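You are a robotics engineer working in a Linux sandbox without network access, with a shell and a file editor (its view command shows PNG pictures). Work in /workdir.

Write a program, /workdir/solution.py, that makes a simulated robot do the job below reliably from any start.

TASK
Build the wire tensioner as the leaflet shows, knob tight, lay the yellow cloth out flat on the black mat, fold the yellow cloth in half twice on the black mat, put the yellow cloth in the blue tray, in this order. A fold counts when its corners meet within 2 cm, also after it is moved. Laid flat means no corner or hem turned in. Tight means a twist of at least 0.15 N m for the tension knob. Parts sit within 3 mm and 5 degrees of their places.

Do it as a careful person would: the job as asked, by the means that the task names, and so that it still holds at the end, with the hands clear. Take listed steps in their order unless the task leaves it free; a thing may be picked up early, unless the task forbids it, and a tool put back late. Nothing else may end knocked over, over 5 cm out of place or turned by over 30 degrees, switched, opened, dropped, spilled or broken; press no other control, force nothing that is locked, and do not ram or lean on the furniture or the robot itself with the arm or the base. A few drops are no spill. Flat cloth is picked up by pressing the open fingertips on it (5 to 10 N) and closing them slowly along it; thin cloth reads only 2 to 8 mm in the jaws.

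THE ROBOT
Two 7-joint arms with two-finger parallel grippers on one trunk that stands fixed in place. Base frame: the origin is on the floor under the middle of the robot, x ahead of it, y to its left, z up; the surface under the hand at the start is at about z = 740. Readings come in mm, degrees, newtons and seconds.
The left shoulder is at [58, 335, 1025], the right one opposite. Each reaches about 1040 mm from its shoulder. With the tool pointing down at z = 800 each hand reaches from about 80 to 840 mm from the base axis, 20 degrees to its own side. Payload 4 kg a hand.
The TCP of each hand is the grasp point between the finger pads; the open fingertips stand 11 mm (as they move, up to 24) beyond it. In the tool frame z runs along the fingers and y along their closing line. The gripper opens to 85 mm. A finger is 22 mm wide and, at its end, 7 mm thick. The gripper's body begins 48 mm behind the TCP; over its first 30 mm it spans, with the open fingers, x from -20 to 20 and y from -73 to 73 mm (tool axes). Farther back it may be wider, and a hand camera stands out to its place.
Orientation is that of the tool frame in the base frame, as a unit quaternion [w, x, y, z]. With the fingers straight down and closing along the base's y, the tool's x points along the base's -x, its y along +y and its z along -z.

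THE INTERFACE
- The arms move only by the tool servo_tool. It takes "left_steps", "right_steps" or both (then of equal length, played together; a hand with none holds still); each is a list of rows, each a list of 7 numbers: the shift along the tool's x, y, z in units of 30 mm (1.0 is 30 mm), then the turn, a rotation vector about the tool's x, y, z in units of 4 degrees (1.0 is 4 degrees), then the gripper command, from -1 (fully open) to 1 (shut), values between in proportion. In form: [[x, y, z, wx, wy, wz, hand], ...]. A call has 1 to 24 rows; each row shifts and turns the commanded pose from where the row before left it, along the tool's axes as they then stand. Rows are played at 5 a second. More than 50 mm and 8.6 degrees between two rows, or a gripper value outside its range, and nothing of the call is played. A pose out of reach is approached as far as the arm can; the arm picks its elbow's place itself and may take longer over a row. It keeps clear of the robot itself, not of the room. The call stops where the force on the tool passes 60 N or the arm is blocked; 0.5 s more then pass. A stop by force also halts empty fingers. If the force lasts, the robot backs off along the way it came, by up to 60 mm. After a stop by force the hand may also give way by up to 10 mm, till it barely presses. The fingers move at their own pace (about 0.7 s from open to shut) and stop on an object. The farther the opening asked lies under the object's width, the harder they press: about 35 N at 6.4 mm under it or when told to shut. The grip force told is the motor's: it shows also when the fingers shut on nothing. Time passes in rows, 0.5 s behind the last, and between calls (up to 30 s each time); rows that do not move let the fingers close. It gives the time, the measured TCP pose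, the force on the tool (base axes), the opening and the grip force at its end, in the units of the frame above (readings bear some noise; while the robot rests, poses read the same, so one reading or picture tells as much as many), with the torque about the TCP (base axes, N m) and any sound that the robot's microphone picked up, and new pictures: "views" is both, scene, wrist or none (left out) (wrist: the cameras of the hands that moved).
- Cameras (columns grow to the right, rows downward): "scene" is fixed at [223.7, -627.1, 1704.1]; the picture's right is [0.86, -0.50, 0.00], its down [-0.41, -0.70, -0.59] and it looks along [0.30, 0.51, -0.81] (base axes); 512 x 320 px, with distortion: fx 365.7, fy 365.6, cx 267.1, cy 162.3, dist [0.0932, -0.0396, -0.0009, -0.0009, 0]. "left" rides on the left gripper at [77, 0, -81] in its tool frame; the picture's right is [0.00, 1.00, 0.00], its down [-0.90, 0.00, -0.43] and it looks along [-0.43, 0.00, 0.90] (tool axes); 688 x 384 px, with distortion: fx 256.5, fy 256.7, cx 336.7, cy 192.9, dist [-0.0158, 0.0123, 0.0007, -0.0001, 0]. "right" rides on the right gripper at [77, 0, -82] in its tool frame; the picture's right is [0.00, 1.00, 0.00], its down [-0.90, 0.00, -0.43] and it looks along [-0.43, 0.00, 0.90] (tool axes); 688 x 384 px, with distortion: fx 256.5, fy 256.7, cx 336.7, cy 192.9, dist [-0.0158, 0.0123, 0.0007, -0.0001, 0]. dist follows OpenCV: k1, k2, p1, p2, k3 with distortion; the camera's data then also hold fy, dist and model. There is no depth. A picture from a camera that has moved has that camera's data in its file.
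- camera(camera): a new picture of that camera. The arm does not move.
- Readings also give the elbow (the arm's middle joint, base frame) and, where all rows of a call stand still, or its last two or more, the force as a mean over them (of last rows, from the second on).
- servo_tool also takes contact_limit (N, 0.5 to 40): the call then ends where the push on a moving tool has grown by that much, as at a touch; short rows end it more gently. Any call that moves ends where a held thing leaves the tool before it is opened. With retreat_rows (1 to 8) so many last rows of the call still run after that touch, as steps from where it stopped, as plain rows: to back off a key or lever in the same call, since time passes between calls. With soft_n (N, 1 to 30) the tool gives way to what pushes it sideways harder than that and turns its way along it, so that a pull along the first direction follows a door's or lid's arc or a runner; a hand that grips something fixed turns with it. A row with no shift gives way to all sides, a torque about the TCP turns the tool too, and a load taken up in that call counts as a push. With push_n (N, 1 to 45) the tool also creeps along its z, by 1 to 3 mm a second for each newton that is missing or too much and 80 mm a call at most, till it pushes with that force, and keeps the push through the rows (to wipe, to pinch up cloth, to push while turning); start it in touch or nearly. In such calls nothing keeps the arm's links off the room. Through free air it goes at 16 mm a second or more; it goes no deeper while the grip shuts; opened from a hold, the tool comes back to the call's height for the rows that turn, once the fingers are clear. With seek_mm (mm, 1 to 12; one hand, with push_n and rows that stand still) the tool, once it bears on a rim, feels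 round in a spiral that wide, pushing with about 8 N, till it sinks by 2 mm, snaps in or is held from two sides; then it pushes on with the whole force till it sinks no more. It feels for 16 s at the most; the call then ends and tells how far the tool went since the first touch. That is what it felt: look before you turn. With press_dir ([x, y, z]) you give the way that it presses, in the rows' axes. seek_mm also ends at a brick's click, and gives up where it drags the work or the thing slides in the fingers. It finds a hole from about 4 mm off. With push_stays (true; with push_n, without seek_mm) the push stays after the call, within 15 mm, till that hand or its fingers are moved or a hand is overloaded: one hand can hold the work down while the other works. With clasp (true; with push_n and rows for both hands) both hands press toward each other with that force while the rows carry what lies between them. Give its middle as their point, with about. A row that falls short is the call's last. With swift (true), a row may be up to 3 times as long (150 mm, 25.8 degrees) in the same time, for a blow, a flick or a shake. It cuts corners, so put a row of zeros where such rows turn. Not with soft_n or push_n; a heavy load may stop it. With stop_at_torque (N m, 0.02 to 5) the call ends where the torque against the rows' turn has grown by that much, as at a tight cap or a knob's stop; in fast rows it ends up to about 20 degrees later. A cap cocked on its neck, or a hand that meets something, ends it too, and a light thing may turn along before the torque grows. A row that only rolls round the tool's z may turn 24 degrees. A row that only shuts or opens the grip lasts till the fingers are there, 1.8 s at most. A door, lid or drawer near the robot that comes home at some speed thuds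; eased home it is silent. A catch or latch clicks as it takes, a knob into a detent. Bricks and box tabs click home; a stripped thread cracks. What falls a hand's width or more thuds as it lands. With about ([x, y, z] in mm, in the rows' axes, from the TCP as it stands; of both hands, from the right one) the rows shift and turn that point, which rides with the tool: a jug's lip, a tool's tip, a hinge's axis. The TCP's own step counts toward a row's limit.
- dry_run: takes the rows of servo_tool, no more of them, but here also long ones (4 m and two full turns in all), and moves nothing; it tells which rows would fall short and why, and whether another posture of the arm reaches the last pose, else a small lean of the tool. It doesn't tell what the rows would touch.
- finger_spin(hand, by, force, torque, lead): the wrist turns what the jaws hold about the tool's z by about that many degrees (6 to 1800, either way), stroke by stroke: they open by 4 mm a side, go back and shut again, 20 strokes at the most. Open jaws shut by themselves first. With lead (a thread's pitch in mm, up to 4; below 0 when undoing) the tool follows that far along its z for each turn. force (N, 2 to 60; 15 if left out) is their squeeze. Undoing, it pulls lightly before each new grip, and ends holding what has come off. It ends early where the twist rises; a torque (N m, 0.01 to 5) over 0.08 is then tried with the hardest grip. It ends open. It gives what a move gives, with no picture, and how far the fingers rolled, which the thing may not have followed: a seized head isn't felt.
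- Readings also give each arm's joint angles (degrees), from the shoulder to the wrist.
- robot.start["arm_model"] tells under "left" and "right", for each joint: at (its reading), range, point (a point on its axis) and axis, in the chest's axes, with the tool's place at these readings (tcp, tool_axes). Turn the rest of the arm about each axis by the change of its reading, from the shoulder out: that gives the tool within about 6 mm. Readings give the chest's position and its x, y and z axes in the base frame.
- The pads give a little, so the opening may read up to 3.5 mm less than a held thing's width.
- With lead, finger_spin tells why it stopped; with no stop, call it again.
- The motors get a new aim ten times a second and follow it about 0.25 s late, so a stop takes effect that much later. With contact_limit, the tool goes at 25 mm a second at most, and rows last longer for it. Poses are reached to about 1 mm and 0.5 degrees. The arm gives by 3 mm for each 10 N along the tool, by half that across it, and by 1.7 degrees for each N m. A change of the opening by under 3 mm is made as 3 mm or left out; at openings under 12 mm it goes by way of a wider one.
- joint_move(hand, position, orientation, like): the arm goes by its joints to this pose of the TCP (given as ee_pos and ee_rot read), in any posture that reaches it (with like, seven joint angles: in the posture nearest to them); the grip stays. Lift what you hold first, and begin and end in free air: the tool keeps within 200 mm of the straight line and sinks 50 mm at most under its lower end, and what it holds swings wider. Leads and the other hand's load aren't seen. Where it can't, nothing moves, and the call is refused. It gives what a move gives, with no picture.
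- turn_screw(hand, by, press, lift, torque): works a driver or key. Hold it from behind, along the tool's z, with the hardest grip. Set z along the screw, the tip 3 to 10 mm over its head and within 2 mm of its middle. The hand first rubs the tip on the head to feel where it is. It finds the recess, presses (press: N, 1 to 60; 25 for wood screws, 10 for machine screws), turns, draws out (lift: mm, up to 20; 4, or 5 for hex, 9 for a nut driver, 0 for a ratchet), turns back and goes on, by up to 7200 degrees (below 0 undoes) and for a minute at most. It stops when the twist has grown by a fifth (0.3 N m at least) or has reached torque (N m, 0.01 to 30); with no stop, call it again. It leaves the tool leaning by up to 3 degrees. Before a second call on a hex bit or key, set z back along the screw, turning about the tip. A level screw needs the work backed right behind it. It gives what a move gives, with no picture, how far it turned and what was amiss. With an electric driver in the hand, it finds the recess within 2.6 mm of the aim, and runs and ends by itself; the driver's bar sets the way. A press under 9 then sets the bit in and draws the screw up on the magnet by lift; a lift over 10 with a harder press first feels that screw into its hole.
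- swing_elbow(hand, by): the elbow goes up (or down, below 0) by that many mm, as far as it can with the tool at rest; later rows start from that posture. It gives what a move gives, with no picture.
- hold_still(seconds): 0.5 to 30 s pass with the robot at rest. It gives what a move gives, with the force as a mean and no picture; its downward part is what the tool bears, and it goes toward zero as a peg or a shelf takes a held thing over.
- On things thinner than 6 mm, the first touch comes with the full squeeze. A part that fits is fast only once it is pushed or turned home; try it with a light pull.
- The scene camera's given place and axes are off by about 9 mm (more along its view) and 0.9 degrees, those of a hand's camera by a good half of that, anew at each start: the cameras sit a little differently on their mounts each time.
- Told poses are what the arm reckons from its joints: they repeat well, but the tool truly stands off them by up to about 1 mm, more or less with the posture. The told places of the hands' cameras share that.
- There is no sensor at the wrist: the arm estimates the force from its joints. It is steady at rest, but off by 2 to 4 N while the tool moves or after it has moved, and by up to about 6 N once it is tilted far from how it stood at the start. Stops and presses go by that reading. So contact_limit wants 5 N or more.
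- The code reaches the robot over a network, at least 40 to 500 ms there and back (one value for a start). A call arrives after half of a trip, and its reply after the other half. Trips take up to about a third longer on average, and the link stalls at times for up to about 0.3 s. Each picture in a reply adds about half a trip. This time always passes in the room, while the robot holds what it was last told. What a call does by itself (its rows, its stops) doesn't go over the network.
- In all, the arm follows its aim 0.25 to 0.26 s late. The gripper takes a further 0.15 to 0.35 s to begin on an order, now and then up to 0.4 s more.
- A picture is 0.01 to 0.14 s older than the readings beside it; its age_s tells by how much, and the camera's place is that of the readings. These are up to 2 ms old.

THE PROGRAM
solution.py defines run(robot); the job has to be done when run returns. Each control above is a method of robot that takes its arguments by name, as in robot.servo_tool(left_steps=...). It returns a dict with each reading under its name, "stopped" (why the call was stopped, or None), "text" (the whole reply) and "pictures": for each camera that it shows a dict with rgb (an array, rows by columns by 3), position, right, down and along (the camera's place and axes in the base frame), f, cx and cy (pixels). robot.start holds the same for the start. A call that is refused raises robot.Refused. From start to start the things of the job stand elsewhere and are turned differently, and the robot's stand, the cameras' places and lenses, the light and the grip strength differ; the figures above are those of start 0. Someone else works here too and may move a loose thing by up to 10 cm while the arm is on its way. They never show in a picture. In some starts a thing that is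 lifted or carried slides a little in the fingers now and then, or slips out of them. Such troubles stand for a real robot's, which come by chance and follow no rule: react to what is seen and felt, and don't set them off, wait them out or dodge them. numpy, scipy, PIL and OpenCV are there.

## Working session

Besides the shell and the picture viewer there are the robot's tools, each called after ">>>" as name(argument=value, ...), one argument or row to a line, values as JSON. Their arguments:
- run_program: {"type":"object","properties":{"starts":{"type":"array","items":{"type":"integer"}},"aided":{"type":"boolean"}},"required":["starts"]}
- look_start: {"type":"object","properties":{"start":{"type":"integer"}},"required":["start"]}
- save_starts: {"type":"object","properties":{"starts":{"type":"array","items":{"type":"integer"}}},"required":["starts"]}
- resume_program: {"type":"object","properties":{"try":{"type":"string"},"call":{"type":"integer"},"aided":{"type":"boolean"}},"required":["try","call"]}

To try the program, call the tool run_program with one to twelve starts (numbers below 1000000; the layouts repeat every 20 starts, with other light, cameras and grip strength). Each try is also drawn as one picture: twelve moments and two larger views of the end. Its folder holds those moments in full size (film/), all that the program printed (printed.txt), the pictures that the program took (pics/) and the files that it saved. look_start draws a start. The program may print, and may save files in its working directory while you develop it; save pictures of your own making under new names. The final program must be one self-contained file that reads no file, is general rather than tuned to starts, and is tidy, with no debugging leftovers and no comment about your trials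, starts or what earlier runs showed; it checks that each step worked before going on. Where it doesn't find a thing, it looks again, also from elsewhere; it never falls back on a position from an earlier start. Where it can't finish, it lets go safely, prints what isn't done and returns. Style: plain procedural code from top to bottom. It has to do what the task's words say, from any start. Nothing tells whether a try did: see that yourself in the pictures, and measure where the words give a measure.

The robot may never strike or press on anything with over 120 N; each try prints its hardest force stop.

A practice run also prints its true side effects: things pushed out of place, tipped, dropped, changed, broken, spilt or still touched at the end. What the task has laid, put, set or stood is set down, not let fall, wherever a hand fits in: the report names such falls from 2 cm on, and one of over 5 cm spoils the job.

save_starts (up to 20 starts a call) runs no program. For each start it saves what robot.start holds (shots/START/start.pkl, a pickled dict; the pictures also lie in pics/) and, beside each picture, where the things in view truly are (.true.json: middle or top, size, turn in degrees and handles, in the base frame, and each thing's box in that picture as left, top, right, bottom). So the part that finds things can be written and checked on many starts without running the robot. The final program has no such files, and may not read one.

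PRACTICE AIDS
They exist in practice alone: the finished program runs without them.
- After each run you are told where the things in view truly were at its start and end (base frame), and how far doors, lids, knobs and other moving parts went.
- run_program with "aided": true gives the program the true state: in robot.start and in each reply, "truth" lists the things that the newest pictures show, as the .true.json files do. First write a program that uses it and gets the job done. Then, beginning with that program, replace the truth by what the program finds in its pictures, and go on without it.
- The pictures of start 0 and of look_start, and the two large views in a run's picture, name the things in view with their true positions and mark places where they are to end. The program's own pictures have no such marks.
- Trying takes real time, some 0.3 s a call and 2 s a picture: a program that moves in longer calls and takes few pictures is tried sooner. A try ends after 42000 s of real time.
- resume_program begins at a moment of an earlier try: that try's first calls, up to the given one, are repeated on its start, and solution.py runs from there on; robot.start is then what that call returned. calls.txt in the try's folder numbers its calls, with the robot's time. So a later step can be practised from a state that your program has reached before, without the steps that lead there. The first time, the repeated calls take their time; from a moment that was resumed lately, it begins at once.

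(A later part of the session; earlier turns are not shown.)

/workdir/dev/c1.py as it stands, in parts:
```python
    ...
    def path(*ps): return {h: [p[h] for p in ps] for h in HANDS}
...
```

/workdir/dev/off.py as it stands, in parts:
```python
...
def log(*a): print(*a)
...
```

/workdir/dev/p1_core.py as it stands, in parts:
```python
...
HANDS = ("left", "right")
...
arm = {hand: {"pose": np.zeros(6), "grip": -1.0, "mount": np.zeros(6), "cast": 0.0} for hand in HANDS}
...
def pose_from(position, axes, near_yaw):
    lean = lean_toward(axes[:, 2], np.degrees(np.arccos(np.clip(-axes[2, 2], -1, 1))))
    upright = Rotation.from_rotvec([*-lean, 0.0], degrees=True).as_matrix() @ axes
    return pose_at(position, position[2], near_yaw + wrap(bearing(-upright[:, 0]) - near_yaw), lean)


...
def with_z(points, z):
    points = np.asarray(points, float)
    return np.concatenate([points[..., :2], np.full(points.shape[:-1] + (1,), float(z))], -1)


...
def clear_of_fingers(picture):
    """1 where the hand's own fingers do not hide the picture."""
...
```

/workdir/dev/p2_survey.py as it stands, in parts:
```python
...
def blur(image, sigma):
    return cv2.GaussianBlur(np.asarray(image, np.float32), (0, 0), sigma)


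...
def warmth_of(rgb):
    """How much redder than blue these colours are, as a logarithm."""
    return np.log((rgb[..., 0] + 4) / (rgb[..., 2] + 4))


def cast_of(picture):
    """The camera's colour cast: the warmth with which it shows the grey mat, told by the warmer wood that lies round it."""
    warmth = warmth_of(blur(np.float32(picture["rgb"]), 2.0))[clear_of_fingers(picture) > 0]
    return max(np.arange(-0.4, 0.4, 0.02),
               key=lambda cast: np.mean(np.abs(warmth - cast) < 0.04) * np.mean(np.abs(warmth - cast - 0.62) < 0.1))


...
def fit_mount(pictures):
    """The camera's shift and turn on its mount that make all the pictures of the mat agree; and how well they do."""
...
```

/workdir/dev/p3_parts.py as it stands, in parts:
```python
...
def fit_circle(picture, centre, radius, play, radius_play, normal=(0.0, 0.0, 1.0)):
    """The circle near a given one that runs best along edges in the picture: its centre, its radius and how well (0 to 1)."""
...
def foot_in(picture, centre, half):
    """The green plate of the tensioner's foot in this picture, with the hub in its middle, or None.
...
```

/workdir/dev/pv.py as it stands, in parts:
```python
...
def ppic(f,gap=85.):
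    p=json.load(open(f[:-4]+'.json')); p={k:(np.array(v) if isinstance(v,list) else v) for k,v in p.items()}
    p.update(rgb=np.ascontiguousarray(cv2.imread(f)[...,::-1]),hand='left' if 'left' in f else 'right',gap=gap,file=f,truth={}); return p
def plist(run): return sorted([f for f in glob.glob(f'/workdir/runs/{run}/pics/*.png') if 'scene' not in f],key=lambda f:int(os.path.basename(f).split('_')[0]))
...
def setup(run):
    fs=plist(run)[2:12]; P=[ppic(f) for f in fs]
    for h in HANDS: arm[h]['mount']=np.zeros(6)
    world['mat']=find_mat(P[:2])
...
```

View /workdir/tmp/m.png

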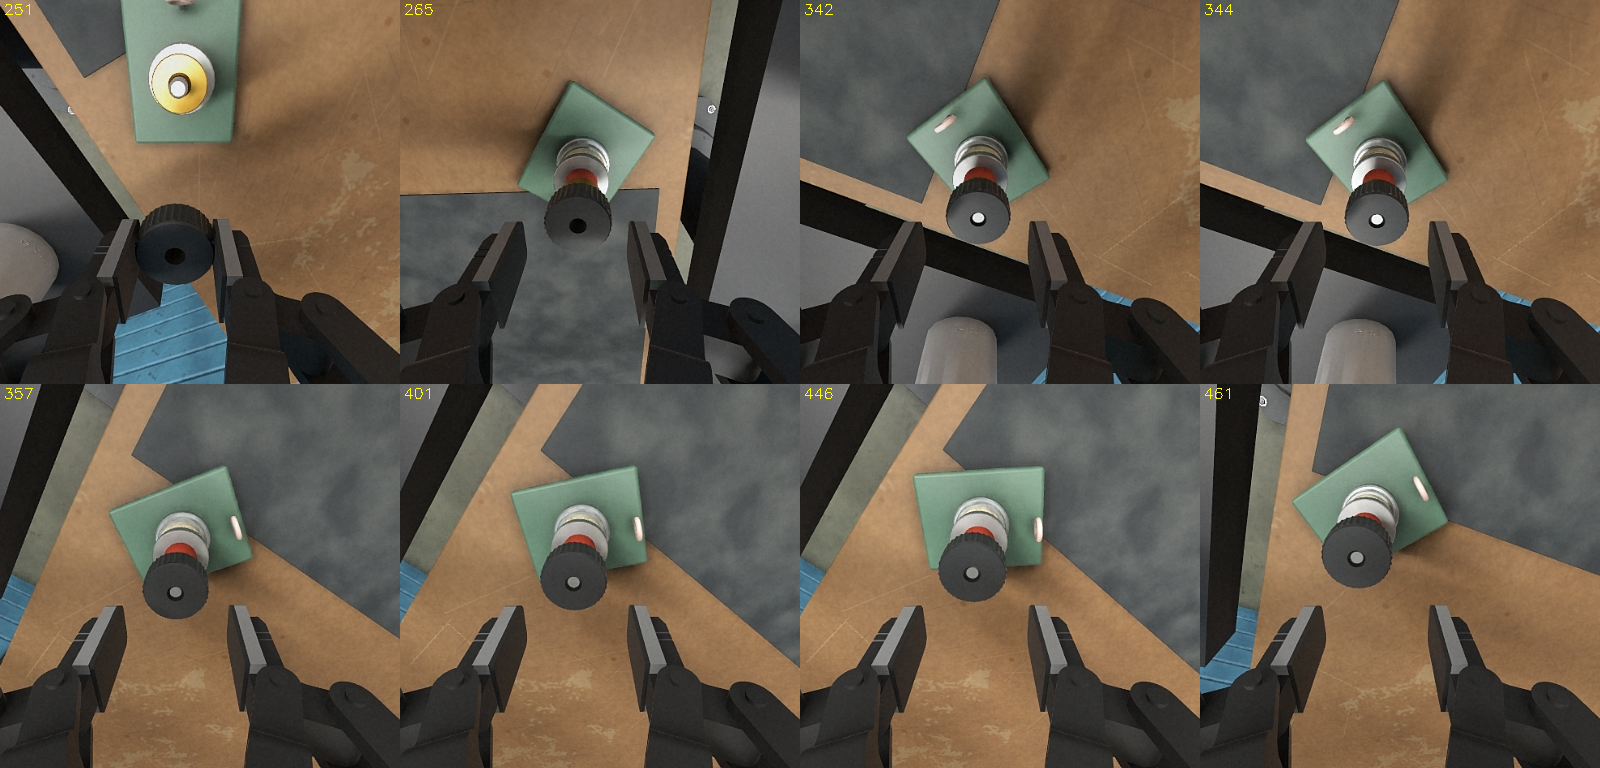

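```bash
cd /workdir/dev; cat > /tmp/a.py <<'E'
exec(open('/workdir/dev/pv.py').read().split("if __name__")[0])
run='131_start197'; fs=plist(run)[2:]; setup(run); print([os.path.basename(f) for f in fs[:16]])
R=[ppic(f) for f in fs if 'right' in f][:6]; arm['right']['cast']=cast_of(R[0]); arm['right']['mount'],s=fit_mount(R); print(arm['right'],s)
for n in (265,342,344,357,359,371,401,446,461):
    p=ppic(f'/workdir/runs/{run}/pics/{n}_right.png',47.)
    A=np.column_stack([p['right'],p['down'],p['along']]); T=np.array([[0,1,0],[-.9,0,-.43],[-.43,0,.9]]).T; ax=A@T.T; tcp=p['position']-ax@[77,0,-82]; p['pose']=pose_from(tcp,ax,0)
    z=846 if n>265 else 853
    f=foot_in(p,tcp,190)
    print(n,tcp,f and f['middle'],[ (fit_circle(p,with_z(tcp[:2],z),16.5,pl,0)[0][:2]-tcp[:2]).round(1).tolist()+[round(fit_circle(p,with_z(tcp[:2],z),16.5,pl,0)[2],2)] for pl in (2,5,10)])
E
python3 /tmp/a.py
```

```text
['005_left.png', '008_left.png', '013_left.png', '015_left.png', '018_left.png', '020_left.png', '023_left.png', '025_left.png', '029_right.png', '032_right.png', '034_right.png', '037_right.png', '039_right.png', '042_right.png', '045_right.png', '047_right.png']
{'pose': array([0., 0., 0., 0., 0., 0.]), 'grip': -1.0, 'mount': array([ 6.99,  4.92,  9.6 , -0.64,  0.35,  0.19]), 'cast': np.float64(-0.019999999999999685)} 0.2179997166949832
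265 [ 304.67 -255.93  883.8 ] [ 304.37 -252.1 ] [[-0.2, 1.2, 0.6], [-0.2, 1.2, 0.56], [-10.0, 9.6, 0.27]]
342 [ 305.86 -253.87  883.76] [ 304.02 -251.76] [[-1.8, -0.6, 0.49], [-3.0, -0.7, 0.44], [-3.0, -0.7, 0.31]]
344 [ 306.74 -254.29  883.74] [ 303.95 -252.12] [[-2.5, -0.3, 0.51], [-3.9, -0.9, 0.45], [-3.9, -0.9, 0.34]]
357 [ 304.77 -253.6   883.55] [ 300.94 -247.88] [[-2.5, 2.5, 0.46], [-3.7, 3.3, 0.73], [-3.6, 3.4, 0.64]]
359 [ 306.2  -256.01  883.82] [ 302.18 -248.99] [[-0.6, -0.4, 0.41], [-5.4, 5.4, 0.46], [-5.4, 5.4, 0.43]]
371 [ 303.71 -253.18  883.89] [ 300.14 -247.19] [[-2.5, 2.5, 0.45], [-3.8, 3.6, 0.7], [-3.8, 3.6, 0.65]]
401 [ 304.1  -253.51  884.08] [ 296.28 -244.49] [[1.1, -0.3, 0.34], [4.7, 0.9, 0.22], [-8.0, 6.6, 0.71]]
446 [ 303.55 -254.04  883.51] [ 291.73 -241.16] [[0.0, 0.5, 0.38], [5.0, 0.6, 0.33], [-10.5, 9.9, 0.21]]
461 [ 305.24 -252.98  883.64] [ 288.76 -231.17] [[-1.3, 1.7, 0.35], [5.2, -5.4, 0.34], [-9.2, 8.2, 0.27]]
```

```bash
cd /workdir/runs; python3 - <<'E'
import glob,re,numpy as np
A=[];B=[]
for f in glob.glob('/workdir/runs/1[012]*_start*/log.txt'):
    L=open(f).read().splitlines()
    for i,l in enumerate(L):
        if ' rim tension knob' in l and i and ('stroke' in L[i-1] or 'twist' in L[i-1]):
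            s=[round(float(x.split()[-1]),2) for x in L[i:i+2] if ' rim tension' in x]
            (A if 'stroke' in L[i-1] else B).append((max(s),s,f.split('/')[3]))
for X in (A,B): print(len(X),sorted(X)[:14],np.median([x[1][0] for x in X]),[x for x in X if len(x[1])>1])
E
grep -n "def park" -A16 /workdir/dev/p1_core.py; grep -n "def travel" -A12 /workdir/dev/p1_core.py;  grep -n "def wrist_yaws" -A10 /workdir/dev/p1_core.py
```

```text
89 [(0.35, [0.35, 0.32], '124_start153'), (0.52, [0.52], '105_start100'), (0.54, [0.54], '104_start87'), (0.54, [0.54], '121_start127'), (0.54, [0.54], '121_start137'), (0.54, [0.54], '122_start149'), (0.55, [0.55], '121_start128'), (0.55, [0.55], '122_start140'), (0.55, [0.55], '122_start144'), (0.56, [0.56], '101_start79'), (0.56, [0.56], '101_start81'), (0.57, [0.57], '104_start99'), (0.58, [0.58], '104_start95'), (0.58, [0.58], '105_start101')] 0.62 [(0.72, [0.36, 0.72], '124_start146'), (0.7, [0.49, 0.7], '121_start124'), (0.64, [0.47, 0.64], '124_start158'), (0.69, [0.51, 0.69], '125_start160'), (0.7, [0.39, 0.7], '126_start160'), (0.67, [0.44, 0.67], '121_start132'), (0.76, [0.49, 0.76], '110_start118'), (0.65, [0.5, 0.65], '110_start117'), (0.69, [0.42, 0.69], '104_start92'), (0.63, [0.52, 0.63], '104_start96'), (0.74, [0.46, 0.74], '105_start107'), (0.71, [0.5, 0.71], '122_start139'), (0.35, [0.35, 0.32], '124_start153')]
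90 [(0.51, [0.51, 0.43], '110_start114'), (0.55, [0.55], '121_start136'), (0.58, [0.58], '121_start128'), (0.61, [0.61], '105_start101'), (0.61, [0.61], '121_start137'), (0.61, [0.61], '127_start157'), (0.62, [0.62], '101_start81'), (0.63, [0.63], '101_start76'), (0.63, [0.63], '104_start96'), (0.65, [0.65], '110_start121'), (0.65, [0.65], '121_start125'), (0.65, [0.65], '127_start163'), (0.66, [0.66], '101_start83'), (0.66, [0.66], '110_start123')] 0.715 [(0.51, [0.51, 0.43], '110_start114')]
251:def park_pose(hand):
252-    return pose_at([380, 430 * SIDE[hand]], 1060, 90 * SIDE[hand])
253-
254-
255-def reset_posture(hand):
256-    """Bring the arm by its joints to its parking pose, elbow up and wrist well inside its range.
257-
258-    Where it finds no way, the hand first goes in line with the forearm, from where the wrist can bend to either side."""
259-    pose = park_pose(hand)
260-    x, y, z, w = Rotation.from_matrix(axes_of(pose)).as_quat()
261-    for _ in range(3):
262-        try:
263-            note(bot.joint_move(hand=hand, position=[float(v) for v in pose[:3]], orientation=[w, x, y, z],
264-                                like=[-35, 12, -25, 98, 5, 72, 85]))
265-            return
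266-        except bot.Refused:
267-            here = arm[hand]["pose"]
--
282:def park(hand, afresh=False):
283-    if not travel(hand, park_pose(hand), 960, step=48, within=15) or contorted(hand) or afresh:
284-        log("posture", hand, arm[hand]["joints"], arm[hand]["pose"])
285-        reset_posture(hand)
286-
287-
288-def feel_surface(hand, xy):
289-    """The height of the bare surface here, by a touch with the shut fingers."""
290-    yaw = arm[hand]["pose"][3]
291-    arm[hand]["grip"] = 1.0
292-    travel(hand, pose_at(xy, world["table"] + 45, yaw), 900)
293-    if not follow({hand: [pose_at(xy, world["table"] + 5, yaw)]}, 2.5, contact_limit=7):
294-        raise Trouble("no surface under the hand")
295-    return arm[hand]["pose"][2] - tip_reach(0)
296-
297-
298-# ---------------------------------------------------------------- cameras
212:def travel(hand, pose, height, **options):
213-    """Rise to at least this height, cross over and come down to the pose."""
214-    path = [at_height(hand, height)] if arm[hand]["pose"][2] < height - 3 else []
215-    if pose[2] < height:
216-        path.append(pose_at(pose, height, pose[3], pose[4:]))
217-    return go(hand, *path, pose, **options)
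218-
219-
220-def cross_over(poses, height, **options):
221-    """The same for several hands at once."""
222-    paths = {}
223-    for hand, pose in poses.items():
224-        risen = at_height(hand, max(height, arm[hand]["pose"][2]))
90:def wrist_yaws(hand, xy, yaw, period=180.0):
91-    """The yaws, a period apart, that the wrist reaches at this place; the nearest to its present one first."""
92-    middle = middle_yaw(hand, xy)
93-    options = np.arange(middle - 150 + (yaw - middle + 150) % period, middle + 150, period)
94-    return sorted(options, key=lambda option: abs(option - arm[hand]["pose"][3]))
95-
96-
97-def reaches(hand, pose, nearest=WRIST_NEAREST):
98-    """Whether the wrist is neither too far from the shoulder nor so near that the arm is cramped."""
99-    wrist = pose[:3] - WRIST_BEHIND_TCP * axes_of(pose)[:, 2] - SHOULDER[hand]
100-    return np.linalg.norm(wrist[:2]) > nearest and np.linalg.norm(wrist) < WRIST_REACH
```

>>> save_starts(
  starts=[1000,1001,1002,1003,1004,1005,1006,1007,1008,1009,1010,1011,1012,1013,1014,1015,1016,1017,1018,1019],
)

```text
shots/1000: start.pkl, pics/000_scene.true.json, pics/000_right.true.json, pics/000_left.true.json
shots/1001: start.pkl, pics/000_scene.true.json, pics/000_right.true.json, pics/000_left.true.json
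shots/1002: start.pkl, pics/000_scene.true.json, pics/000_right.true.json, pics/000_left.true.json
shots/1003: start.pkl, pics/000_scene.true.json, pics/000_right.true.json, pics/000_left.true.json
shots/1004: start.pkl, pics/000_scene.true.json, pics/000_right.true.json, pics/000_left.true.json
shots/1005: start.pkl, pics/000_scene.true.json, pics/000_right.true.json, pics/000_left.true.json
shots/1006: start.pkl, pics/000_scene.true.json, pics/000_right.true.json, pics/000_left.true.json
shots/1007: start.pkl, pics/000_scene.true.json, pics/000_right.true.json, pics/000_left.true.json
shots/1008: start.pkl, pics/000_scene.true.json, pics/000_right.true.json, pics/000_left.true.json
shots/1009: start.pkl, pics/000_scene.true.json, pics/000_right.true.json, pics/000_left.true.json
shots/1010: start.pkl, pics/000_scene.true.json, pics/000_right.true.json, pics/000_left.true.json
shots/1011: start.pkl, pics/000_scene.true.json, pics/000_right.true.json, pics/000_left.true.json
shots/1012: start.pkl, pics/000_scene.true.json, pics/000_right.true.json, pics/000_left.true.json
shots/1013: start.pkl, pics/000_scene.true.json, pics/000_right.true.json, pics/000_left.true.json
shots/1014: start.pkl, pics/000_scene.true.json, pics/000_right.true.json, pics/000_left.true.json
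shots/1015: start.pkl, pics/000_scene.true.json, pics/000_right.true.json, pics/000_left.true.json
shots/1016: start.pkl, pics/000_scene.true.json, pics/000_right.true.json, pics/000_left.true.json
shots/1017: start.pkl, pics/000_scene.true.json, pics/000_right.true.json, pics/000_left.true.json
shots/1018: start.pkl, pics/000_scene.true.json, pics/000_right.true.json, pics/000_left.true.json
shots/1019: start.pkl, pics/000_scene.true.json, pics/000_right.true.json, pics/000_left.true.json
```

>>> save_starts(
  starts=[1020,1021,1022,1023,1024,1025,1026,1027,1028,1029,1030,1031,1032,1033,1034,1035,1036,1037,1038,1039],
)

```text
shots/1020: start.pkl, pics/000_scene.true.json, pics/000_right.true.json, pics/000_left.true.json
shots/1021: start.pkl, pics/000_scene.true.json, pics/000_right.true.json, pics/000_left.true.json
shots/1022: start.pkl, pics/000_scene.true.json, pics/000_right.true.json, pics/000_left.true.json
shots/1023: start.pkl, pics/000_scene.true.json, pics/000_right.true.json, pics/000_left.true.json
shots/1024: start.pkl, pics/000_scene.true.json, pics/000_right.true.json, pics/000_left.true.json
shots/1025: start.pkl, pics/000_scene.true.json, pics/000_right.true.json, pics/000_left.true.json
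shots/1026: start.pkl, pics/000_scene.true.json, pics/000_right.true.json, pics/000_left.true.json
shots/1027: start.pkl, pics/000_scene.true.json, pics/000_right.true.json, pics/000_left.true.json
shots/1028: start.pkl, pics/000_scene.true.json, pics/000_right.true.json, pics/000_left.true.json
shots/1029: start.pkl, pics/000_scene.true.json, pics/000_right.true.json, pics/000_left.true.json
shots/1030: start.pkl, pics/000_scene.true.json, pics/000_right.true.json, pics/000_left.true.json
shots/1031: start.pkl, pics/000_scene.true.json, pics/000_right.true.json, pics/000_left.true.json
shots/1032: start.pkl, pics/000_scene.true.json, pics/000_right.true.json, pics/000_left.true.json
shots/1033: start.pkl, pics/000_scene.true.json, pics/000_right.true.json, pics/000_left.true.json
shots/1034: start.pkl, pics/000_scene.true.json, pics/000_right.true.json, pics/000_left.true.json
shots/1035: start.pkl, pics/000_scene.true.json, pics/000_right.true.json, pics/000_left.true.json
shots/1036: start.pkl, pics/000_scene.true.json, pics/000_right.true.json, pics/000_left.true.json
shots/1037: start.pkl, pics/000_scene.true.json, pics/000_right.true.json, pics/000_left.true.json
shots/1038: start.pkl, pics/000_scene.true.json, pics/000_right.true.json, pics/000_left.true.json
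shots/1039: start.pkl, pics/000_scene.true.json, pics/000_right.true.json, pics/000_left.true.json
```

>>> save_starts(
  starts=[1040,1041,1042,1043,1044,1045,1046,1047,1048,1049,1050,1051,1052,1053,1054,1055,1056,1057,1058,1059],
)

```text
shots/1040: start.pkl, pics/000_scene.true.json, pics/000_right.true.json, pics/000_left.true.json
shots/1041: start.pkl, pics/000_scene.true.json, pics/000_right.true.json, pics/000_left.true.json
shots/1042: start.pkl, pics/000_scene.true.json, pics/000_right.true.json, pics/000_left.true.json
shots/1043: start.pkl, pics/000_scene.true.json, pics/000_right.true.json, pics/000_left.true.json
shots/1044: start.pkl, pics/000_scene.true.json, pics/000_right.true.json, pics/000_left.true.json
shots/1045: start.pkl, pics/000_scene.true.json, pics/000_right.true.json, pics/000_left.true.json
shots/1046: start.pkl, pics/000_scene.true.json, pics/000_right.true.json, pics/000_left.true.json
shots/1047: start.pkl, pics/000_scene.true.json, pics/000_right.true.json, pics/000_left.true.json
shots/1048: start.pkl, pics/000_scene.true.json, pics/000_right.true.json, pics/000_left.true.json
shots/1049: start.pkl, pics/000_scene.true.json, pics/000_right.true.json, pics/000_left.true.json
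shots/1050: start.pkl, pics/000_scene.true.json, pics/000_right.true.json, pics/000_left.true.json
shots/1051: start.pkl, pics/000_scene.true.json, pics/000_right.true.json, pics/000_left.true.json
shots/1052: start.pkl, pics/000_scene.true.json, pics/000_right.true.json, pics/000_left.true.json
shots/1053: start.pkl, pics/000_scene.true.json, pics/000_right.true.json, pics/000_left.true.json
shots/1054: start.pkl, pics/000_scene.true.json, pics/000_right.true.json, pics/000_left.true.json
shots/1055: start.pkl, pics/000_scene.true.json, pics/000_right.true.json, pics/000_left.true.json
shots/1056: start.pkl, pics/000_scene.true.json, pics/000_right.true.json, pics/000_left.true.json
shots/1057: start.pkl, pics/000_scene.true.json, pics/000_right.true.json, pics/000_left.true.json
shots/1058: start.pkl, pics/000_scene.true.json, pics/000_right.true.json, pics/000_left.true.json
shots/1059: start.pkl, pics/000_scene.true.json, pics/000_right.true.json, pics/000_left.true.json
```

>>> save_starts(
  starts=[1060,1061,1062,1063,1064,1065,1066,1067,1068,1069,1070,1071,1072,1073,1074,1075,1076,1077,1078,1079],
)

```text
shots/1060: start.pkl, pics/000_scene.true.json, pics/000_right.true.json, pics/000_left.true.json
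shots/1061: start.pkl, pics/000_scene.true.json, pics/000_right.true.json, pics/000_left.true.json
shots/1062: start.pkl, pics/000_scene.true.json, pics/000_right.true.json, pics/000_left.true.json
shots/1063: start.pkl, pics/000_scene.true.json, pics/000_right.true.json, pics/000_left.true.json
shots/1064: start.pkl, pics/000_scene.true.json, pics/000_right.true.json, pics/000_left.true.json
shots/1065: start.pkl, pics/000_scene.true.json, pics/000_right.true.json, pics/000_left.true.json
shots/1066: start.pkl, pics/000_scene.true.json, pics/000_right.true.json, pics/000_left.true.json
shots/1067: start.pkl, pics/000_scene.true.json, pics/000_right.true.json, pics/000_left.true.json
shots/1068: start.pkl, pics/000_scene.true.json, pics/000_right.true.json, pics/000_left.true.json
shots/1069: start.pkl, pics/000_scene.true.json, pics/000_right.true.json, pics/000_left.true.json
shots/1070: start.pkl, pics/000_scene.true.json, pics/000_right.true.json, pics/000_left.true.json
shots/1071: start.pkl, pics/000_scene.true.json, pics/000_right.true.json, pics/000_left.true.json
shots/1072: start.pkl, pics/000_scene.true.json, pics/000_right.true.json, pics/000_left.true.json
shots/1073: start.pkl, pics/000_scene.true.json, pics/000_right.true.json, pics/000_left.true.json
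shots/1074: start.pkl, pics/000_scene.true.json, pics/000_right.true.json, pics/000_left.true.json
shots/1075: start.pkl, pics/000_scene.true.json, pics/000_right.true.json, pics/000_left.true.json
shots/1076: start.pkl, pics/000_scene.true.json, pics/000_right.true.json, pics/000_left.true.json
shots/1077: start.pkl, pics/000_scene.true.json, pics/000_right.true.json, pics/000_left.true.json
shots/1078: start.pkl, pics/000_scene.true.json, pics/000_right.true.json, pics/000_left.true.json
shots/1079: start.pkl, pics/000_scene.true.json, pics/000_right.true.json, pics/000_left.true.json
```

>>> save_starts(
  starts=[1080,1081,1082,1083,1084,1085,1086,1087,1088,1089,1090,1091,1092,1093,1094,1095,1096,1097,1098,1099],
)

```text
shots/1080: start.pkl, pics/000_scene.true.json, pics/000_right.true.json, pics/000_left.true.json
shots/1081: start.pkl, pics/000_scene.true.json, pics/000_right.true.json, pics/000_left.true.json
shots/1082: start.pkl, pics/000_scene.true.json, pics/000_right.true.json, pics/000_left.true.json
shots/1083: start.pkl, pics/000_scene.true.json, pics/000_right.true.json, pics/000_left.true.json
shots/1084: start.pkl, pics/000_scene.true.json, pics/000_right.true.json, pics/000_left.true.json
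shots/1085: start.pkl, pics/000_scene.true.json, pics/000_right.true.json, pics/000_left.true.json
shots/1086: start.pkl, pics/000_scene.true.json, pics/000_right.true.json, pics/000_left.true.json
shots/1087: start.pkl, pics/000_scene.true.json, pics/000_right.true.json, pics/000_left.true.json
shots/1088: start.pkl, pics/000_scene.true.json, pics/000_right.true.json, pics/000_left.true.json
shots/1089: start.pkl, pics/000_scene.true.json, pics/000_right.true.json, pics/000_left.true.json
shots/1090: start.pkl, pics/000_scene.true.json, pics/000_right.true.json, pics/000_left.true.json
shots/1091: start.pkl, pics/000_scene.true.json, pics/000_right.true.json, pics/000_left.true.json
shots/1092: start.pkl, pics/000_scene.true.json, pics/000_right.true.json, pics/000_left.true.json
shots/1093: start.pkl, pics/000_scene.true.json, pics/000_right.true.json, pics/000_left.true.json
shots/1094: start.pkl, pics/000_scene.true.json, pics/000_right.true.json, pics/000_left.true.json
shots/1095: start.pkl, pics/000_scene.true.json, pics/000_right.true.json, pics/000_left.true.json
shots/1096: start.pkl, pics/000_scene.true.json, pics/000_right.true.json, pics/000_left.true.json
shots/1097: start.pkl, pics/000_scene.true.json, pics/000_right.true.json, pics/000_left.true.json
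shots/1098: start.pkl, pics/000_scene.true.json, pics/000_right.true.json, pics/000_left.true.json
shots/1099: start.pkl, pics/000_scene.true.json, pics/000_right.true.json, pics/000_left.true.json
```

```bash
cd /workdir/dev; cat > ex.py <<'E'
exec(open('/workdir/dev/pv.py').read().split("if __name__")[0])
def stats(p):
    c=cast_of(p); rgb=blur(p['rgb'],2); w=warmth_of(rgb); ok=clear_of_fingers(p)>0
    wood=ok&(abs(w-c-0.6)<0.18); mat=ok&(abs(w-c)<0.05)
    g=p['rgb'][...,1].astype(np.float32); noise=np.median(abs(g-blur(g,1.5))[wood]) if wood.any() else 0
    return c,np.median(rgb[wood].mean(-1)),np.median(rgb[mat].mean(-1)),np.median(w[wood])-c,noise,np.median(np.log(rgb[mat][:,1]**2/rgb[mat][:,0]/rgb[mat][:,2]))
S={}
for i in list(range(1000,1100))+list(range(192,204)):
    d=f'/workdir/shots/{i}' if i>=1000 else f'/workdir/runs/131_start{i}'
    S[i]=np.array([stats(ppic(f'{d}/pics/000_{h}.png')) for h in HANDS])
for k,name in enumerate(('cast','wood','mat','warm','noise','green')):
    for h in (0,1):
        o=sorted(S,key=lambda i:S[i][h,k]); print(name,HANDS[h],[(i,round(float(S[i][h,k]),2)) for i in o[:5]],round(float(S[o[len(o)//2]][h,k]),2),[(i,round(float(S[i][h,k]),2)) for i in o[-5:]])
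E
python3 ex.py
```

```text
cast left [(1048, -0.2), (1083, -0.16), (194, -0.16), (1003, -0.14), (1013, -0.14)] -0.02 [(1055, 0.08), (193, 0.08), (1076, 0.1), (1040, 0.16), (1073, 0.16)]
cast right [(1013, -0.2), (1029, -0.18), (200, -0.16), (1004, -0.14), (1030, -0.14)] -0.02 [(1069, 0.08), (1077, 0.08), (1092, 0.08), (195, 0.12), (193, 0.14)]
wood left [(197, 78.25), (1038, 82.73), (1002, 85.39), (1056, 86.03), (1028, 88.04)] 111.93 [(1044, 135.54), (1074, 136.72), (1016, 142.29), (1099, 157.87), (203, 172.84)]
wood right [(192, 57.91), (1049, 71.41), (1065, 74.99), (1057, 76.11), (1056, 76.66)] 98.09 [(1060, 122.79), (1067, 126.75), (1072, 128.62), (1074, 128.9), (1024, 134.15)]
mat left [(1019, 49.03), (197, 51.8), (1038, 55.24), (1056, 56.09), (1002, 58.58)] 74.73 [(1015, 95.85), (1016, 98.1), (1044, 100.15), (1099, 112.98), (203, 120.82)]
mat right [(192, 41.92), (1057, 57.79), (1065, 58.92), (1056, 60.08), (1049, 61.76)] 76.16 [(1018, 98.87), (1032, 99.38), (1074, 102.92), (1072, 104.74), (1024, 105.16)]
warm left [(1098, 0.58), (1074, 0.59), (1045, 0.59), (1019, 0.59), (198, 0.6)] 0.63 [(1080, 0.65), (1001, 0.65), (1029, 0.65), (192, 0.66), (1081, 0.67)]
warm right [(1070, 0.56), (1005, 0.62), (1048, 0.62), (1084, 0.62), (1058, 0.63)] 0.64 [(1088, 0.66), (1056, 0.66), (1041, 0.66), (1036, 0.67), (1033, 0.67)]
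noise left [(1045, 0.72), (1040, 0.76), (1038, 0.77), (1096, 0.78), (1025, 0.79)] 1.14 [(1005, 1.81), (1022, 1.82), (1087, 1.82), (1098, 1.89), (203, 2.03)]
noise right [(192, 0.69), (1064, 0.72), (1011, 0.75), (1056, 0.77), (1013, 0.78)] 1.19 [(1058, 1.8), (1099, 1.83), (1041, 1.86), (1045, 1.9), (1000, 1.91)]
green left [(1065, 0.02), (1021, 0.02), (1037, 0.02), (1024, 0.03), (202, 0.03)] 0.08 [(1036, 0.12), (194, 0.12), (1040, 0.12), (1006, 0.13), (1072, 0.17)]
green right [(1083, -0.0), (1080, 0.01), (1086, 0.02), (1088, 0.02), (1078, 0.02)] 0.07 [(1052, 0.13), (1000, 0.13), (1054, 0.14), (1033, 0.14), (1031, 0.15)]
```

```bash
cd /workdir/dev; cat p7_fold.py
```

```text
# ---------------------------------------------------------------- folding the cloth

STRIP_TURN = 10.0       # how far the cloth folded once lies turned on the mat
SHEAR = -9.3            # how far its far hem should lie to the left of the near one before that fold
FACE_LEAN = 44.0        # the tool's lean when it takes layers by their faces
LANDING = (26.0, 33.5)  # where the left fingertips land, inward from the two hems of the lower layers
MEET = 17.0             # the most that corners may seem to lie apart

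# The second fold's stations: the share of the way still to go, the left hand's height and lean, and how far
# the right hand is nearer the robot, higher and swung round.
ARC = ((0.85, 65, 25, 85, 17, 20),
       (0.68, 88, 15, 88, 18, 55),
       (0.42, 102, 5, 92, 30, 90),
       (0.22, 66, 0, 98, 16, 90),
       (0.08, 28, 0, 102, 4, 90))


def slide_off(hands, way):
    """Open the tilted jaws, the lower fingers staying where they are, and draw them back from the cloth."""
    steps = {}
    for hand in hands:
        upward = float(np.sign(axes_of(arm[hand]["pose"])[:2, 1] @ -way))
        rows = [(upward * 4, 0, 10), (upward * 4, 0, 18), (upward * 4, 0, 26)] + [(0, 0, 26)] * 2 + [(0, -8, 26)] * 8
        steps[hand + "_steps"] = [[0.0, y / 30, z / 30, 0.0, 0.0, 0.0, grip_for(gap)] for y, z, gap in rows]
        arm[hand]["grip"] = grip_for(26)
    note(bot.servo_tool(**steps))


def corners_to_fold(outline):
    """The flat cloth's corners, named as they will lie once its long sides run from right to left."""
    return np.roll(corners_of(outline), int(full_sides(outline)[0] == LONG_SIDE), 0)


def shear_of(corners):
    """How far the far hem lies to the left of the near one."""
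    return (corners[1:3].mean(0) - corners[[0, 3]].mean(0)) @ unit(corners[2:].sum(0) - corners[:2].sum(0))


def square_up(outline):
    """Stretch the flat cloth along a diagonal till it has the slight shear with which its layers will meet. Returns its outline.

    Some of the stretch springs back at once, and some when the cloth is lifted."""
    aim = SHEAR - 0.4 * shear_of(corners_to_fold(outline))
    for spring in (3, 8, 11):
        corners = corners_to_fold(outline)
        excess = shear_of(corners) - aim
        log("shear", round(shear_of(corners), 1), round(spring, 1), round(tshear(), 1), *flatness())
        if abs(excess) < 3:
            break
        ends = sorted(corners[[3, 1]] if excess > 0 else corners[[2, 0]], key=lambda end: -end[1])
        outward = unit(ends[0] - ends[1])
        press_and_draw({hand: end - 20 * SIDE[hand] * outward for hand, end in zip(HANDS, ends)},
                       {hand: min(0.65 * abs(excess) + spring, 22) * SIDE[hand] * outward for hand in HANDS}, 12)
        outline = look_at_mat()
        tlog("VIEW")
        if outline is None:
            break
    else: log("shear", round(shear_of(corners_to_fold(outline)), 1), 0, round(tshear(), 1), *flatness())
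    return outline


def first_fold(outline):
    """Pinch up the middles of the short hems and trail the doubled cloth down, its crease toward the robot."""
    corners = corners_to_fold(outline)
    middles = {"left": corners[2:].mean(0), "right": corners[:2].mean(0)}
    across = unit(middles["left"] - middles["right"])
    along = heading(bearing(across) - 90)
    pinches = {hand: dict(pinch_from(middle - 10 * SIDE[hand] * across - PINCH_GAP / 2 * along, along, 0.5),
                          yaw=90 * SIDE[hand] + bearing(along)) for hand, middle in middles.items()}
    if not pinch_up(pinches):
        return False
    _, half, _, yaws = held_pair()
    way, hanging, (mat_x, mat_y) = heading(180 + STRIP_TURN), SHORT_SIDE / 2 - 17, world["mat"]["middle"]
    right_end = min(max(mat_y - 190, world["foot"]["middle"][1] + 120), mat_y + 185 - LONG_SIDE)
    end = np.array([max(440, mat_x - 140), right_end + LONG_SIDE / 2])
    stations = [pair_poses(end - back * way, half + 4, STRIP_TURN, height, yaws, height < 50, lean_toward(way, -tilt))
                for back, height, tilt in ((hanging + 30, hanging - 12, 12), (65, 45, 25), (30, 16, 25), (0, 5, 25))]
    if not lift_pair(end - (hanging + 100) * way, STRIP_TURN, hanging + 18, 4):
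        return False
    tsee("hang")
    if not carry(stations, 22):
        return False
    slide_off(HANDS, way)
    return True


def free_corner(near, outward):
    """Look from outside at the left end of the doubled cloth. Returns its far corner, or None."""
    arm["left"]["grip"] = -1.0
    travel("left", viewing_pose(near + 110 * outward, world["table"] + 270, bearing(outward), 45), over_stud(), step=48, within=15)
    outline = cloth_in([shoot("left")], near, 150)
    return None if outline is None else outline[np.argmax(outline @ heading(bearing(outward) - 45))]


def slide_to_corner(corner, top, far):
    """Put the left hand's open jaws over the hem that rises from a corner to its top, slide down it and shut them near the corner.

    Returns whether they hold both layers."""
    inward, yaw = heading(bearing(far) - 90), bearing(far) + 180
    foot = with_z(corner, world["mat_z"] + 3)
    hem, fingers = unit(top - foot), unit([*inward, -1 / np.tan(np.radians(FACE_LEAN))])
    closing = unit(np.cross(hem, fingers))
    axes = np.column_stack([np.cross(closing, fingers), closing, fingers])

    def on_hem(gap, depth=28):
        return pose_from(foot + 53 / hem[2] * hem - 12 * closing + (depth - tip_reach(gap)) * fingers, axes, yaw)

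    def at_corner(gap):
        return finger_pose(corner - 22 * far + 24 * inward, 8, gap, yaw, lean_toward(inward, FACE_LEAN), -inward)

    arm["left"]["grip"] = grip_for(70)
    if not (go("left", on_hem(70, -65), on_hem(70, -30)) and go("left", on_hem(70), step=8)):
        log("under missed", on_hem(70), arm["left"]["pose"], arm["left"]["joints"])
        return False
    tlayers("under", "left")
    work_jaws("left", on_hem, [70, 60, 50, 40, 30, 30])
    if not go("left", at_corner(30), step=6):
        log("slide missed", at_corner(30), arm["left"]["pose"], arm["left"]["joints"])
        return False
    tlayers("slid", "left")
    work_jaws("left", at_corner, [30, 20, 10, 0, 0, 0])
    tlayers("shut", "left")
    return 1.8 < arm["left"]["gap"] < 12


def take_corner(free, creased):
    """Raise the crease's left end with the right hand, so that the left hand can take the free corner by its faces.

    Returns whether it holds both layers there. If not, both hands have let go."""
    far = unit(free - creased)
    inward, yaw = heading(bearing(far) - 90), bearing(far) - 90
    spot, shift = creased + 12 * inward + 22 * far, 23 * far + 22 * inward
    raised = tip_pose("right", spot + shift, 105, yaw, lean=lean_toward(far, 22) + lean_toward(inward, -20))
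    park("left")
    held = take_folded_edge("right", spot, far, yaw, 44, 2)
    if held and carry([{"right": raised}], 12) and arm["right"]["gap"] > 1.3:
        corner = free_corner(free - 30 * far - 20 * inward, -inward)
        tlayers("raised", None)
        if corner is not None and distance(corner, free) < 80:
            if slide_to_corner(corner, with_z(creased + shift + 22 * far, world["mat_z"] + 105), far):
                return True
            slide_off(["left"], -inward)
            park("left")
    if held:
        go("right", tip_pose("right", spot - 11 * far, 12, yaw), step=12)
    set_jaws({"right": 44})
    return False


def corner_below(near, far, way):
    """The lower layers' far corner, as the left camera sees it past its fingers. If it does not show, it is under them."""
    yellow, _, places = yellow_in(shoot("left"), near, 75, world["mat_z"] + 2)
    ahead = ((places - fingertips("left")) @ way > 15) & (within_rectangle(places, world["mat"]) > -8)
    points = places[largest(opened(yellow, 1) & ahead)]
    log("below", near, len(points) and points[np.argmax(points @ (far + way))])
    return points[np.argmax(points @ (far + way))] if len(points) > 100 else fingertips("left") + LANDING[0] * far


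def lay_over(hand, way):
    """Open the jaws on a hem that stands up between them, and push it over with the finger that is behind it."""
    place, yaw, lean = fingertips(hand), arm[hand]["pose"][3], arm[hand]["pose"][4:]
    work_jaws(hand, lambda gap: finger_pose(place, 0.2 * gap, gap, yaw, lean, -way), [0, 10, 20, 30, 30])
    tlayers("opened", hand)
    go(hand, *(finger_pose(place + on * way, up, 30, yaw, lean, -way) for on, up in ((20, 27), (25, 70))), step=10)


def second_fold(outline):
    """Turn the left half of the doubled cloth over onto the right half, corner on corner. Returns whether it got there.

    On the way the right hand swings round till both hold the cloth in one plane."""
    corners = corners_of(outline)
    world["bottom corner"] = corners[1]
    if not take_corner(corners[2], corners[3]):
        return False
    corner, far, span = corners[1], unit(corners[1] - corners[0]), distance(*corners[1:3]) - 40
    way, yaw = heading(bearing(far) - 90), bearing(far) + 180

    def over(share, height, lean, apart=104, higher=3, swing=90):
        spot = corner - LANDING[0] * far - (LANDING[1] + share * span) * way
        return {"left": tip_pose("left", spot, height, yaw, lean=lean_toward(way, lean)),
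                "right": tip_pose("right", spot - apart * far + 10 * way, height + higher, yaw - 270 - swing,
                                  lean=lean_toward(way, lean - 0.4 * (90 - swing)) + lean_toward(far, min(20 + swing / 4, 35)))}

    for stations in (ARC[:2], ARC[2:4], ARC[4:]):
        if not carry([over(*station) for station in stations], 15, ["left"]):
            return False
        corner = corner_below(corner, far, way)
        tlayers("arc", None)
    tlayers("over", None)
    if not carry([over(*ARC[-1]), over(0.017, 20, -8), over(0, 9, -12)], 9, ["left"]):
        return False
    tlayers("both", "right")
    lay_over("right", way)
    park("right")
    world["bottom corner"] = corner_below(corner, far, way) - far + way
    tlayers("lean", None)
    lay_over("left", way)
    return True


def is_strip(outline):
    """Whether the outline is that of the cloth folded once, with no layer standing out from the other."""
    if outline is None:
        return False
    log("folded?", sides_of(outline) - (150, 340, 150, 340), round(area_of(outline) / 51000, 3))
    off = np.abs(sides_of(outline) - 2 * (SHORT_SIDE / 2, LONG_SIDE))
    return np.all(off < 2 * (12, 18)) and 0.43 < share_of(outline) < 0.6


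def is_packet(outline, least):
    """Whether the outline is that of the cloth folded twice, and covers at least this share of the open cloth."""
    if outline is None:
        return False
    sides = cv2.minAreaRect(np.float32(outline))[1]
    log("packet?", np.round(sides), round(share_of(outline), 3))
    return 135 < min(sides) and max(sides) < 205 and least < share_of(outline) < 0.3


def corner_views(hand, corner, outward):
    """Three close pictures of a corner: one from straight above, and one aslant from outside each of its hems."""
    middle, side = middle_yaw(hand, corner), heading(bearing(outward) + 90)
    yaw, pictures = middle + wrap(bearing(-outward) - middle), []
    arm[hand]["grip"] = 1.0
    for offset in (12 * outward, 95 * outward + 85 * side, 95 * outward - 85 * side):
        spots = [corner + share * offset - CAMERA_OFFSET * outward for share in (1, 0.85, 0.7, 0.5, 0.3, 0)]
        spot = next((xy for xy in spots if room_for_hand(xy, yaw, 0, [], tall_things()) > 12), spots[-1])
        travel(hand, pose_at(spot, world["table"] + 71, yaw), over_stud(), step=48)
        pictures.append(shoot(hand))
    return pictures


def hem_starts(picture, middle):
    """For the pixels round a middle, how clearly a hem runs from each both down to the left and down to the right."""
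    shade = np.log(cv2.getRectSubPix(np.float32(picture["rgb"] @ [1, 0.5, 0]), (161, 161), tuple(middle)) + 15)
    dv, du, dvv, duv, duu = (ndimage.gaussian_filter(shade, 0.9, order) for order in ((1, 0), (0, 1), (2, 0), (1, 1), (0, 2)))
    du, dv = (slope - ndimage.median_filter(slope, 15) for slope in (du, dv))
    grain, clearest = np.median(np.abs(duu + dvv)[90:130, 60:100]) + 1e-4, {-1: 0, 1: 0}
    for side in clearest:
        for slant in range(22, 73, 5):
            v, u = heading(side * slant)
            across = np.hypot(v * du - u * dv, 1.5 * (v * v * duu - 2 * u * v * duv + u * u * dvv))
            line = np.tanh(np.maximum(across - 2 * np.abs(u * du + v * dv) - grain, 0) / (3 * grain))
            ray = cv2.line(np.zeros((51, 51)), *(np.int32(16 * (25 + reach * np.array([u, v]))) for reach in (2, 24)), 1, shift=4)
            clearest[side] = np.maximum(clearest[side], cv2.filter2D(np.float32(line), -1, ray / ray.sum()))
    return np.minimum(*clearest.values())


def tips_seen(hand, corner, outward):
    """Look closely at a corner of the folded cloth. Returns the outermost tips there and, last, the top layer's."""
    centre = with_z(corner - 10 * outward, world["mat_z"])
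    points, yellow, clear, rows = centre + np.moveaxis(np.mgrid[-45:45, -45:45, 0:45], 0, -1), True, 0, 0
    for picture in corner_views(hand, corner, outward):
        middle, pixels = project(picture, centre + (0, 0, 10)).round(), project(picture, points)
        red, _, blue = np.moveaxis(sample(blur(np.float32(picture["rgb"]), 0.6), pixels), -1, 0)
        yellow = yellow & (red - blue > 0.3 * (red + blue) + 6)
        clear = clear + sample(hem_starts(picture, middle), pixels - middle + 80) / 3
        rows = rows + (pixels - middle)[..., 1] / 3
    ranks = [np.where(largest(yellow), points @ [*heading(bearing(outward) + turn), -0.25], -np.inf) for turn in (-30, 0, 30)]
    ranks.append(np.where(ndimage.binary_dilation(yellow, iterations=2) & (clear > 0.65), clear + 0.02 * rows, clear - 9))
    return points.reshape(-1, 3)[[np.argmax(rank) for rank in ranks]]


def spread_of(points):
    return np.linalg.norm(points[:, None] - points, axis=-1).max()


def pat(hand, corner, outward):
    """Brush the shut fingers outward just over a corner's raised tips and press them down."""
    press = fit_hand(hand, {"at": corner - 24 * outward, "line": bearing(outward), "gap": 0}, 0, corner - 90 * outward)
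    if press and hover({hand: dict(press, at=corner - 90 * outward)}, 60):
        poses = [tip_pose(hand, corner - back * outward, height, press["yaw"])
                 for back, height in ((85, 28), (55, 19), (26, 16), (24, 2))]
        go(hand, *poses[:-1], step=8)
        lower(hand, poses[-1], 4, 6)
    else: log("no pat", press)


def settled_tips(hand, outline, which):
    """The tips at one of the folded cloth's corners, after a pat if they stand up, and the directions in which its hems run out."""
    corners = corners_of(outline)
    outward = outward_at(corners, which)
    park(HANDS[hand == "left"])
    tips = tips_seen(hand, corners[which], outward)
    for _ in range(2):
        if spread_of(tips) > MEET - 3 and np.ptp(tips[:, 2]) > 8:
            tlayers("PAT%d" % spread_of(tips), None)
            pat(hand, tips[1, :2], outward)
            tips = tips_seen(hand, tips[1, :2], outward)
    tlayers("TIPS%d" % spread_of(tips), None)
    return tips, np.array([heading(bearing(outward) + turn) for turn in (45, -45)])


def ends_meet(outline):
    """Whether, at both ends of the cloth folded once, the upper layer's tip lies close to the outermost ones."""
    for hand, which in (("left", 2), ("right", 1)):
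        tips = settled_tips(hand, outline, which)[0]
        log("END", hand, np.linalg.norm(tips - tips[-1], axis=1).max().round(1))
        if np.linalg.norm(tips - tips[-1], axis=1).max() > MEET:
            return False
    return True


def corners_meet(tips, hems):
    """Whether these tips lie close to each other and to the bottom corner, which the upper layers cover."""
    bottom = with_z(((tips[:, :2] @ hems.T).max(0) - world["covered"]) @ hems, tips[:, 2].min())
    log("MET", apart()["max"], "seen", round(spread_of(tips), 1), "with bottom", round(spread_of(np.vstack([tips, bottom])), 1), "covered", world["covered"], "bottom err", tbottom(bottom, hems))
    return spread_of(np.vstack([tips, bottom])) < MEET


# ---------------------------------------------------------------- putting the cloth in the tray

OVERHANG = 34.0


def find_tray():
    """Look over the table for the blue tray, and then at it from straight above. Returns it and that picture."""
    arm["left"]["grip"] = -1.0
    for spot in ((-70, 370), (60, 480), (-140, 500), (60, 280), (0, 600)):
        xy = world["mat"]["middle"] + spot
        for _ in range(3):
            travel("left", viewing_pose(xy + (0, 70), world["table"] + 400, 90, 20), over_stud(), step=48, within=15)
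            picture = shoot("left")
            tray = box_in(picture, "tray", xy, 360)
            log("tray", tray)
            if tray is None:
                break
            if distance(tray["middle"], xy) < 50:
                note_rim(tray)
                return tray, picture
            xy = tray["middle"]
    raise Trouble("the blue tray was not found")


def look_down_on(xy):
    """A picture from the left camera, from straight above a place near the table's edge."""
    arm["left"]["grip"] = -1.0
    travel("left", viewing_pose(xy, world["table"] + 280, 60, 15), over_stud(), step=48, within=15)
    return shoot("left")


def find_edge():
    """The spot on the table's near edge, in front of the mat, at which the left hand has room to lean along that edge."""
    mat = world["mat"]
    ahead, left = heading(mat["yaw"]), heading(mat["yaw"] + 90)
    spot = mat["middle"] - mat["sides"][0] / 2 * ahead + min(15, 50 - mat["middle"][1]) * left
    picture = look_down_on(spot - 60 * left)
    places = spot - np.arange(-12, 120, 0.5)[:, None, None] * ahead - np.arange(0, 120, 2)[:, None] * left
    red, _, blue = np.median(sample(np.float32(picture["rgb"]), project(picture, with_z(places, world["table"]))), axis=1).T
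    redder = red - blue * np.exp(arm["left"]["cast"])
    beyond = (redder < 0.56 * redder[:70].max()) & (np.arange(len(redder)) > redder[:70].argmax())
    log("edge", places[np.argmax(beyond), 0], (red - blue)[:80:6].round())
    if redder[:70].max() < 15 or not beyond.any():
        raise Trouble("the table's edge was not found")
    edge = places[np.argmax(beyond), 0]
    world["rims"] = np.vstack([world["rims"], edge + np.arange(-300, 300, 5)[:, None] * left])
    return edge


def slide_to_edge(outline, which, edge):
    """Press the fingertips on the folded cloth near a corner and slide it till that corner juts out over the table's edge."""
    corners, ahead = corners_of(outline), heading(world["mat"]["yaw"])
    hem = bearing(corners[which] - corners[which - 1])
    axes = np.array([heading(hem), heading(hem - 90)])
    corner = (outline[np.linalg.norm(outline - corners[which], axis=1) < 25] @ axes.T).max(0) @ axes
    turn = wrap(world["mat"]["yaw"] - 95 - hem)
    overhang = OVERHANG + 0.6 * world["covered"][1]
    spot, goal = corner + 81 * heading(hem + 130), edge - overhang * ahead + 81 * heading(hem + turn + 130)
    press = fit_hand("left", {"at": spot, "line": hem, "gap": 50}, turn, goal + 70 * ahead)
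    if press and hover({"left": press}, 40):
        lower("left", tip_pose("left", spot, -4, press["yaw"], level=True), 5, 7)
        first = arm["left"]["pose"]
        last = pose_at(goal, first[2], first[3] + turn)
        follow({"left": [first] * 3 + [pose_at(0.2 * spot + 0.8 * goal, *last[2:4]), last]}, 18, push_n=6)
        DBG["far"] += turn; DBG["holder"] = "left"; tlayers("slid", "left")
    else: log("no slide", press)


def take_overhang(corner, edge):
    """Dip the lower finger beside the table's edge, bring it up under the corner that juts out and shut the jaws on its faces."""
    ahead, left, yaw = heading(world["mat"]["yaw"]), heading(world["mat"]["yaw"] + 90), world["mat"]["yaw"] + 180
    hem = edge - 17.5 * ahead + ((corner - edge) @ left) * left

    def under(depth, height, gap=70):
        return finger_pose(hem + depth * left, height, gap, yaw, lean_toward(left, FACE_LEAN), -left)

    arm["left"]["grip"] = grip_for(70)
    if not travel("left", under(-18, 25), over_stud(), step=48):
        log("no dip", arm["left"]["pose"], arm["left"]["joints"])
        return False
    if lower("left", under(-18, -36), 5, 14) and miss("left", under(-18, -36)) > 12:
        log("dip stopped", arm["left"]["pose"], arm["left"]["force"])
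        return False
    tlayers("down", "left")
    go("left", under(24, -36), step=6)
    tlayers("under", "left")
    go("left", under(33, 6), step=5)
    tlayers("up", "left")
    work_jaws("left", lambda gap: under(33, 6, gap), [70, 60, 50, 40, 30, 20, 10, 0, 0, 0])
    tlayers("shut", "left")
    return arm["left"]["gap"] > 2


def left_behind(edge):
    """Whether the left camera, looking in under the lifted corners, sees a layer still lying at the table's edge."""
    yellow = yellow_in(shoot("left"), edge + (12, 18), 9, world["mat_z"])[0]
    tlayers("behind%.2f" % yellow.mean(), None)
    return yellow.mean() > 0.5


def lay_in_tray(tray, edge):
    """Let the folded cloth hang from its four corners and trail it down across the tray's floor. Returns whether it got there."""
    start, here, diagonal = fingertips("left"), arm["left"]["pose"], heading(world["mat"]["yaw"] + 40)
    places = [(start + on * diagonal, height) for on, height in ((24, 70), (65, 150), (110, 235))]
    places.append((tray["middle"] + (50, -310), 235))
    lifting = [{"left": tip_pose("left", xy, height, here[3], lean=here[4:])} for xy, height in places]
    if not carry(lifting[:1], 18) or left_behind(edge) or not carry(lifting[1:], 18):
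        return False
    seen = box_in(shoot("left"), "tray", tray["middle"], 300)
    log("tray again", seen); tlayers("hang", None)
    if seen and distance(seen["middle"] + (0, 7), tray["middle"]) > 16:
        tray = dict(seen, middle=seen["middle"] + (0, 7))
    way, yaw, inward = heading(tray["yaw"] - 126), tray["yaw"] + 195, heading(tray["yaw"] + 105)
    end = tray["middle"] + 67 * heading(tray["yaw"] - 140)
    laying = [tip_pose("left", end - back * way, height, yaw, lean=lean_toward(inward, lean))
              for back, height, lean in ((160, 235, 55), (140, 172, 52), (70, 88, 46), (20, 30, 40), (0, 4, 37))]
    if not carry([{"left": pose} for pose in laying], 20):
        return False
    tlayers("laid", "left")
    work_jaws("left", lambda gap: finger_pose(end, 0, gap, yaw, laying[-1][4:], -inward), [0, 8, 16, 24, 24])
    tlayers("opened", "left")
    go("left", arm["left"]["pose"] + [*(58 * heading(tray["yaw"] - 138)), 3, 0, 0, 0], step=6)
    tlayers("off", "left")
    return True


def put_in_tray(outline):
    """Take the folded cloth by its free corners at the table's edge and lay it in the tray. Returns whether it got there."""
    park("right")
    tray, edge = find_tray()[0], find_edge()
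    slide_to_edge(outline, 1, edge)
    for _ in range(3):
        outline = cloth_in([look_down_on(edge)], edge, 260)
        tlayers("over", None)
        if outline is None or distance(corners_of(outline)[0], edge) > 120:
            break
        corner = corners_of(outline)[0]
        log("corner", corner - edge)
        if ((outline - edge) @ heading(world["mat"]["yaw"])).min() > 0:
            slide_to_edge(outline, 0, edge)
        elif take_overhang(corner, edge):
            return lay_in_tray(tray, edge)
        else:
            slide_off(["left"], heading(world["mat"]["yaw"] - 90))
    return False
```

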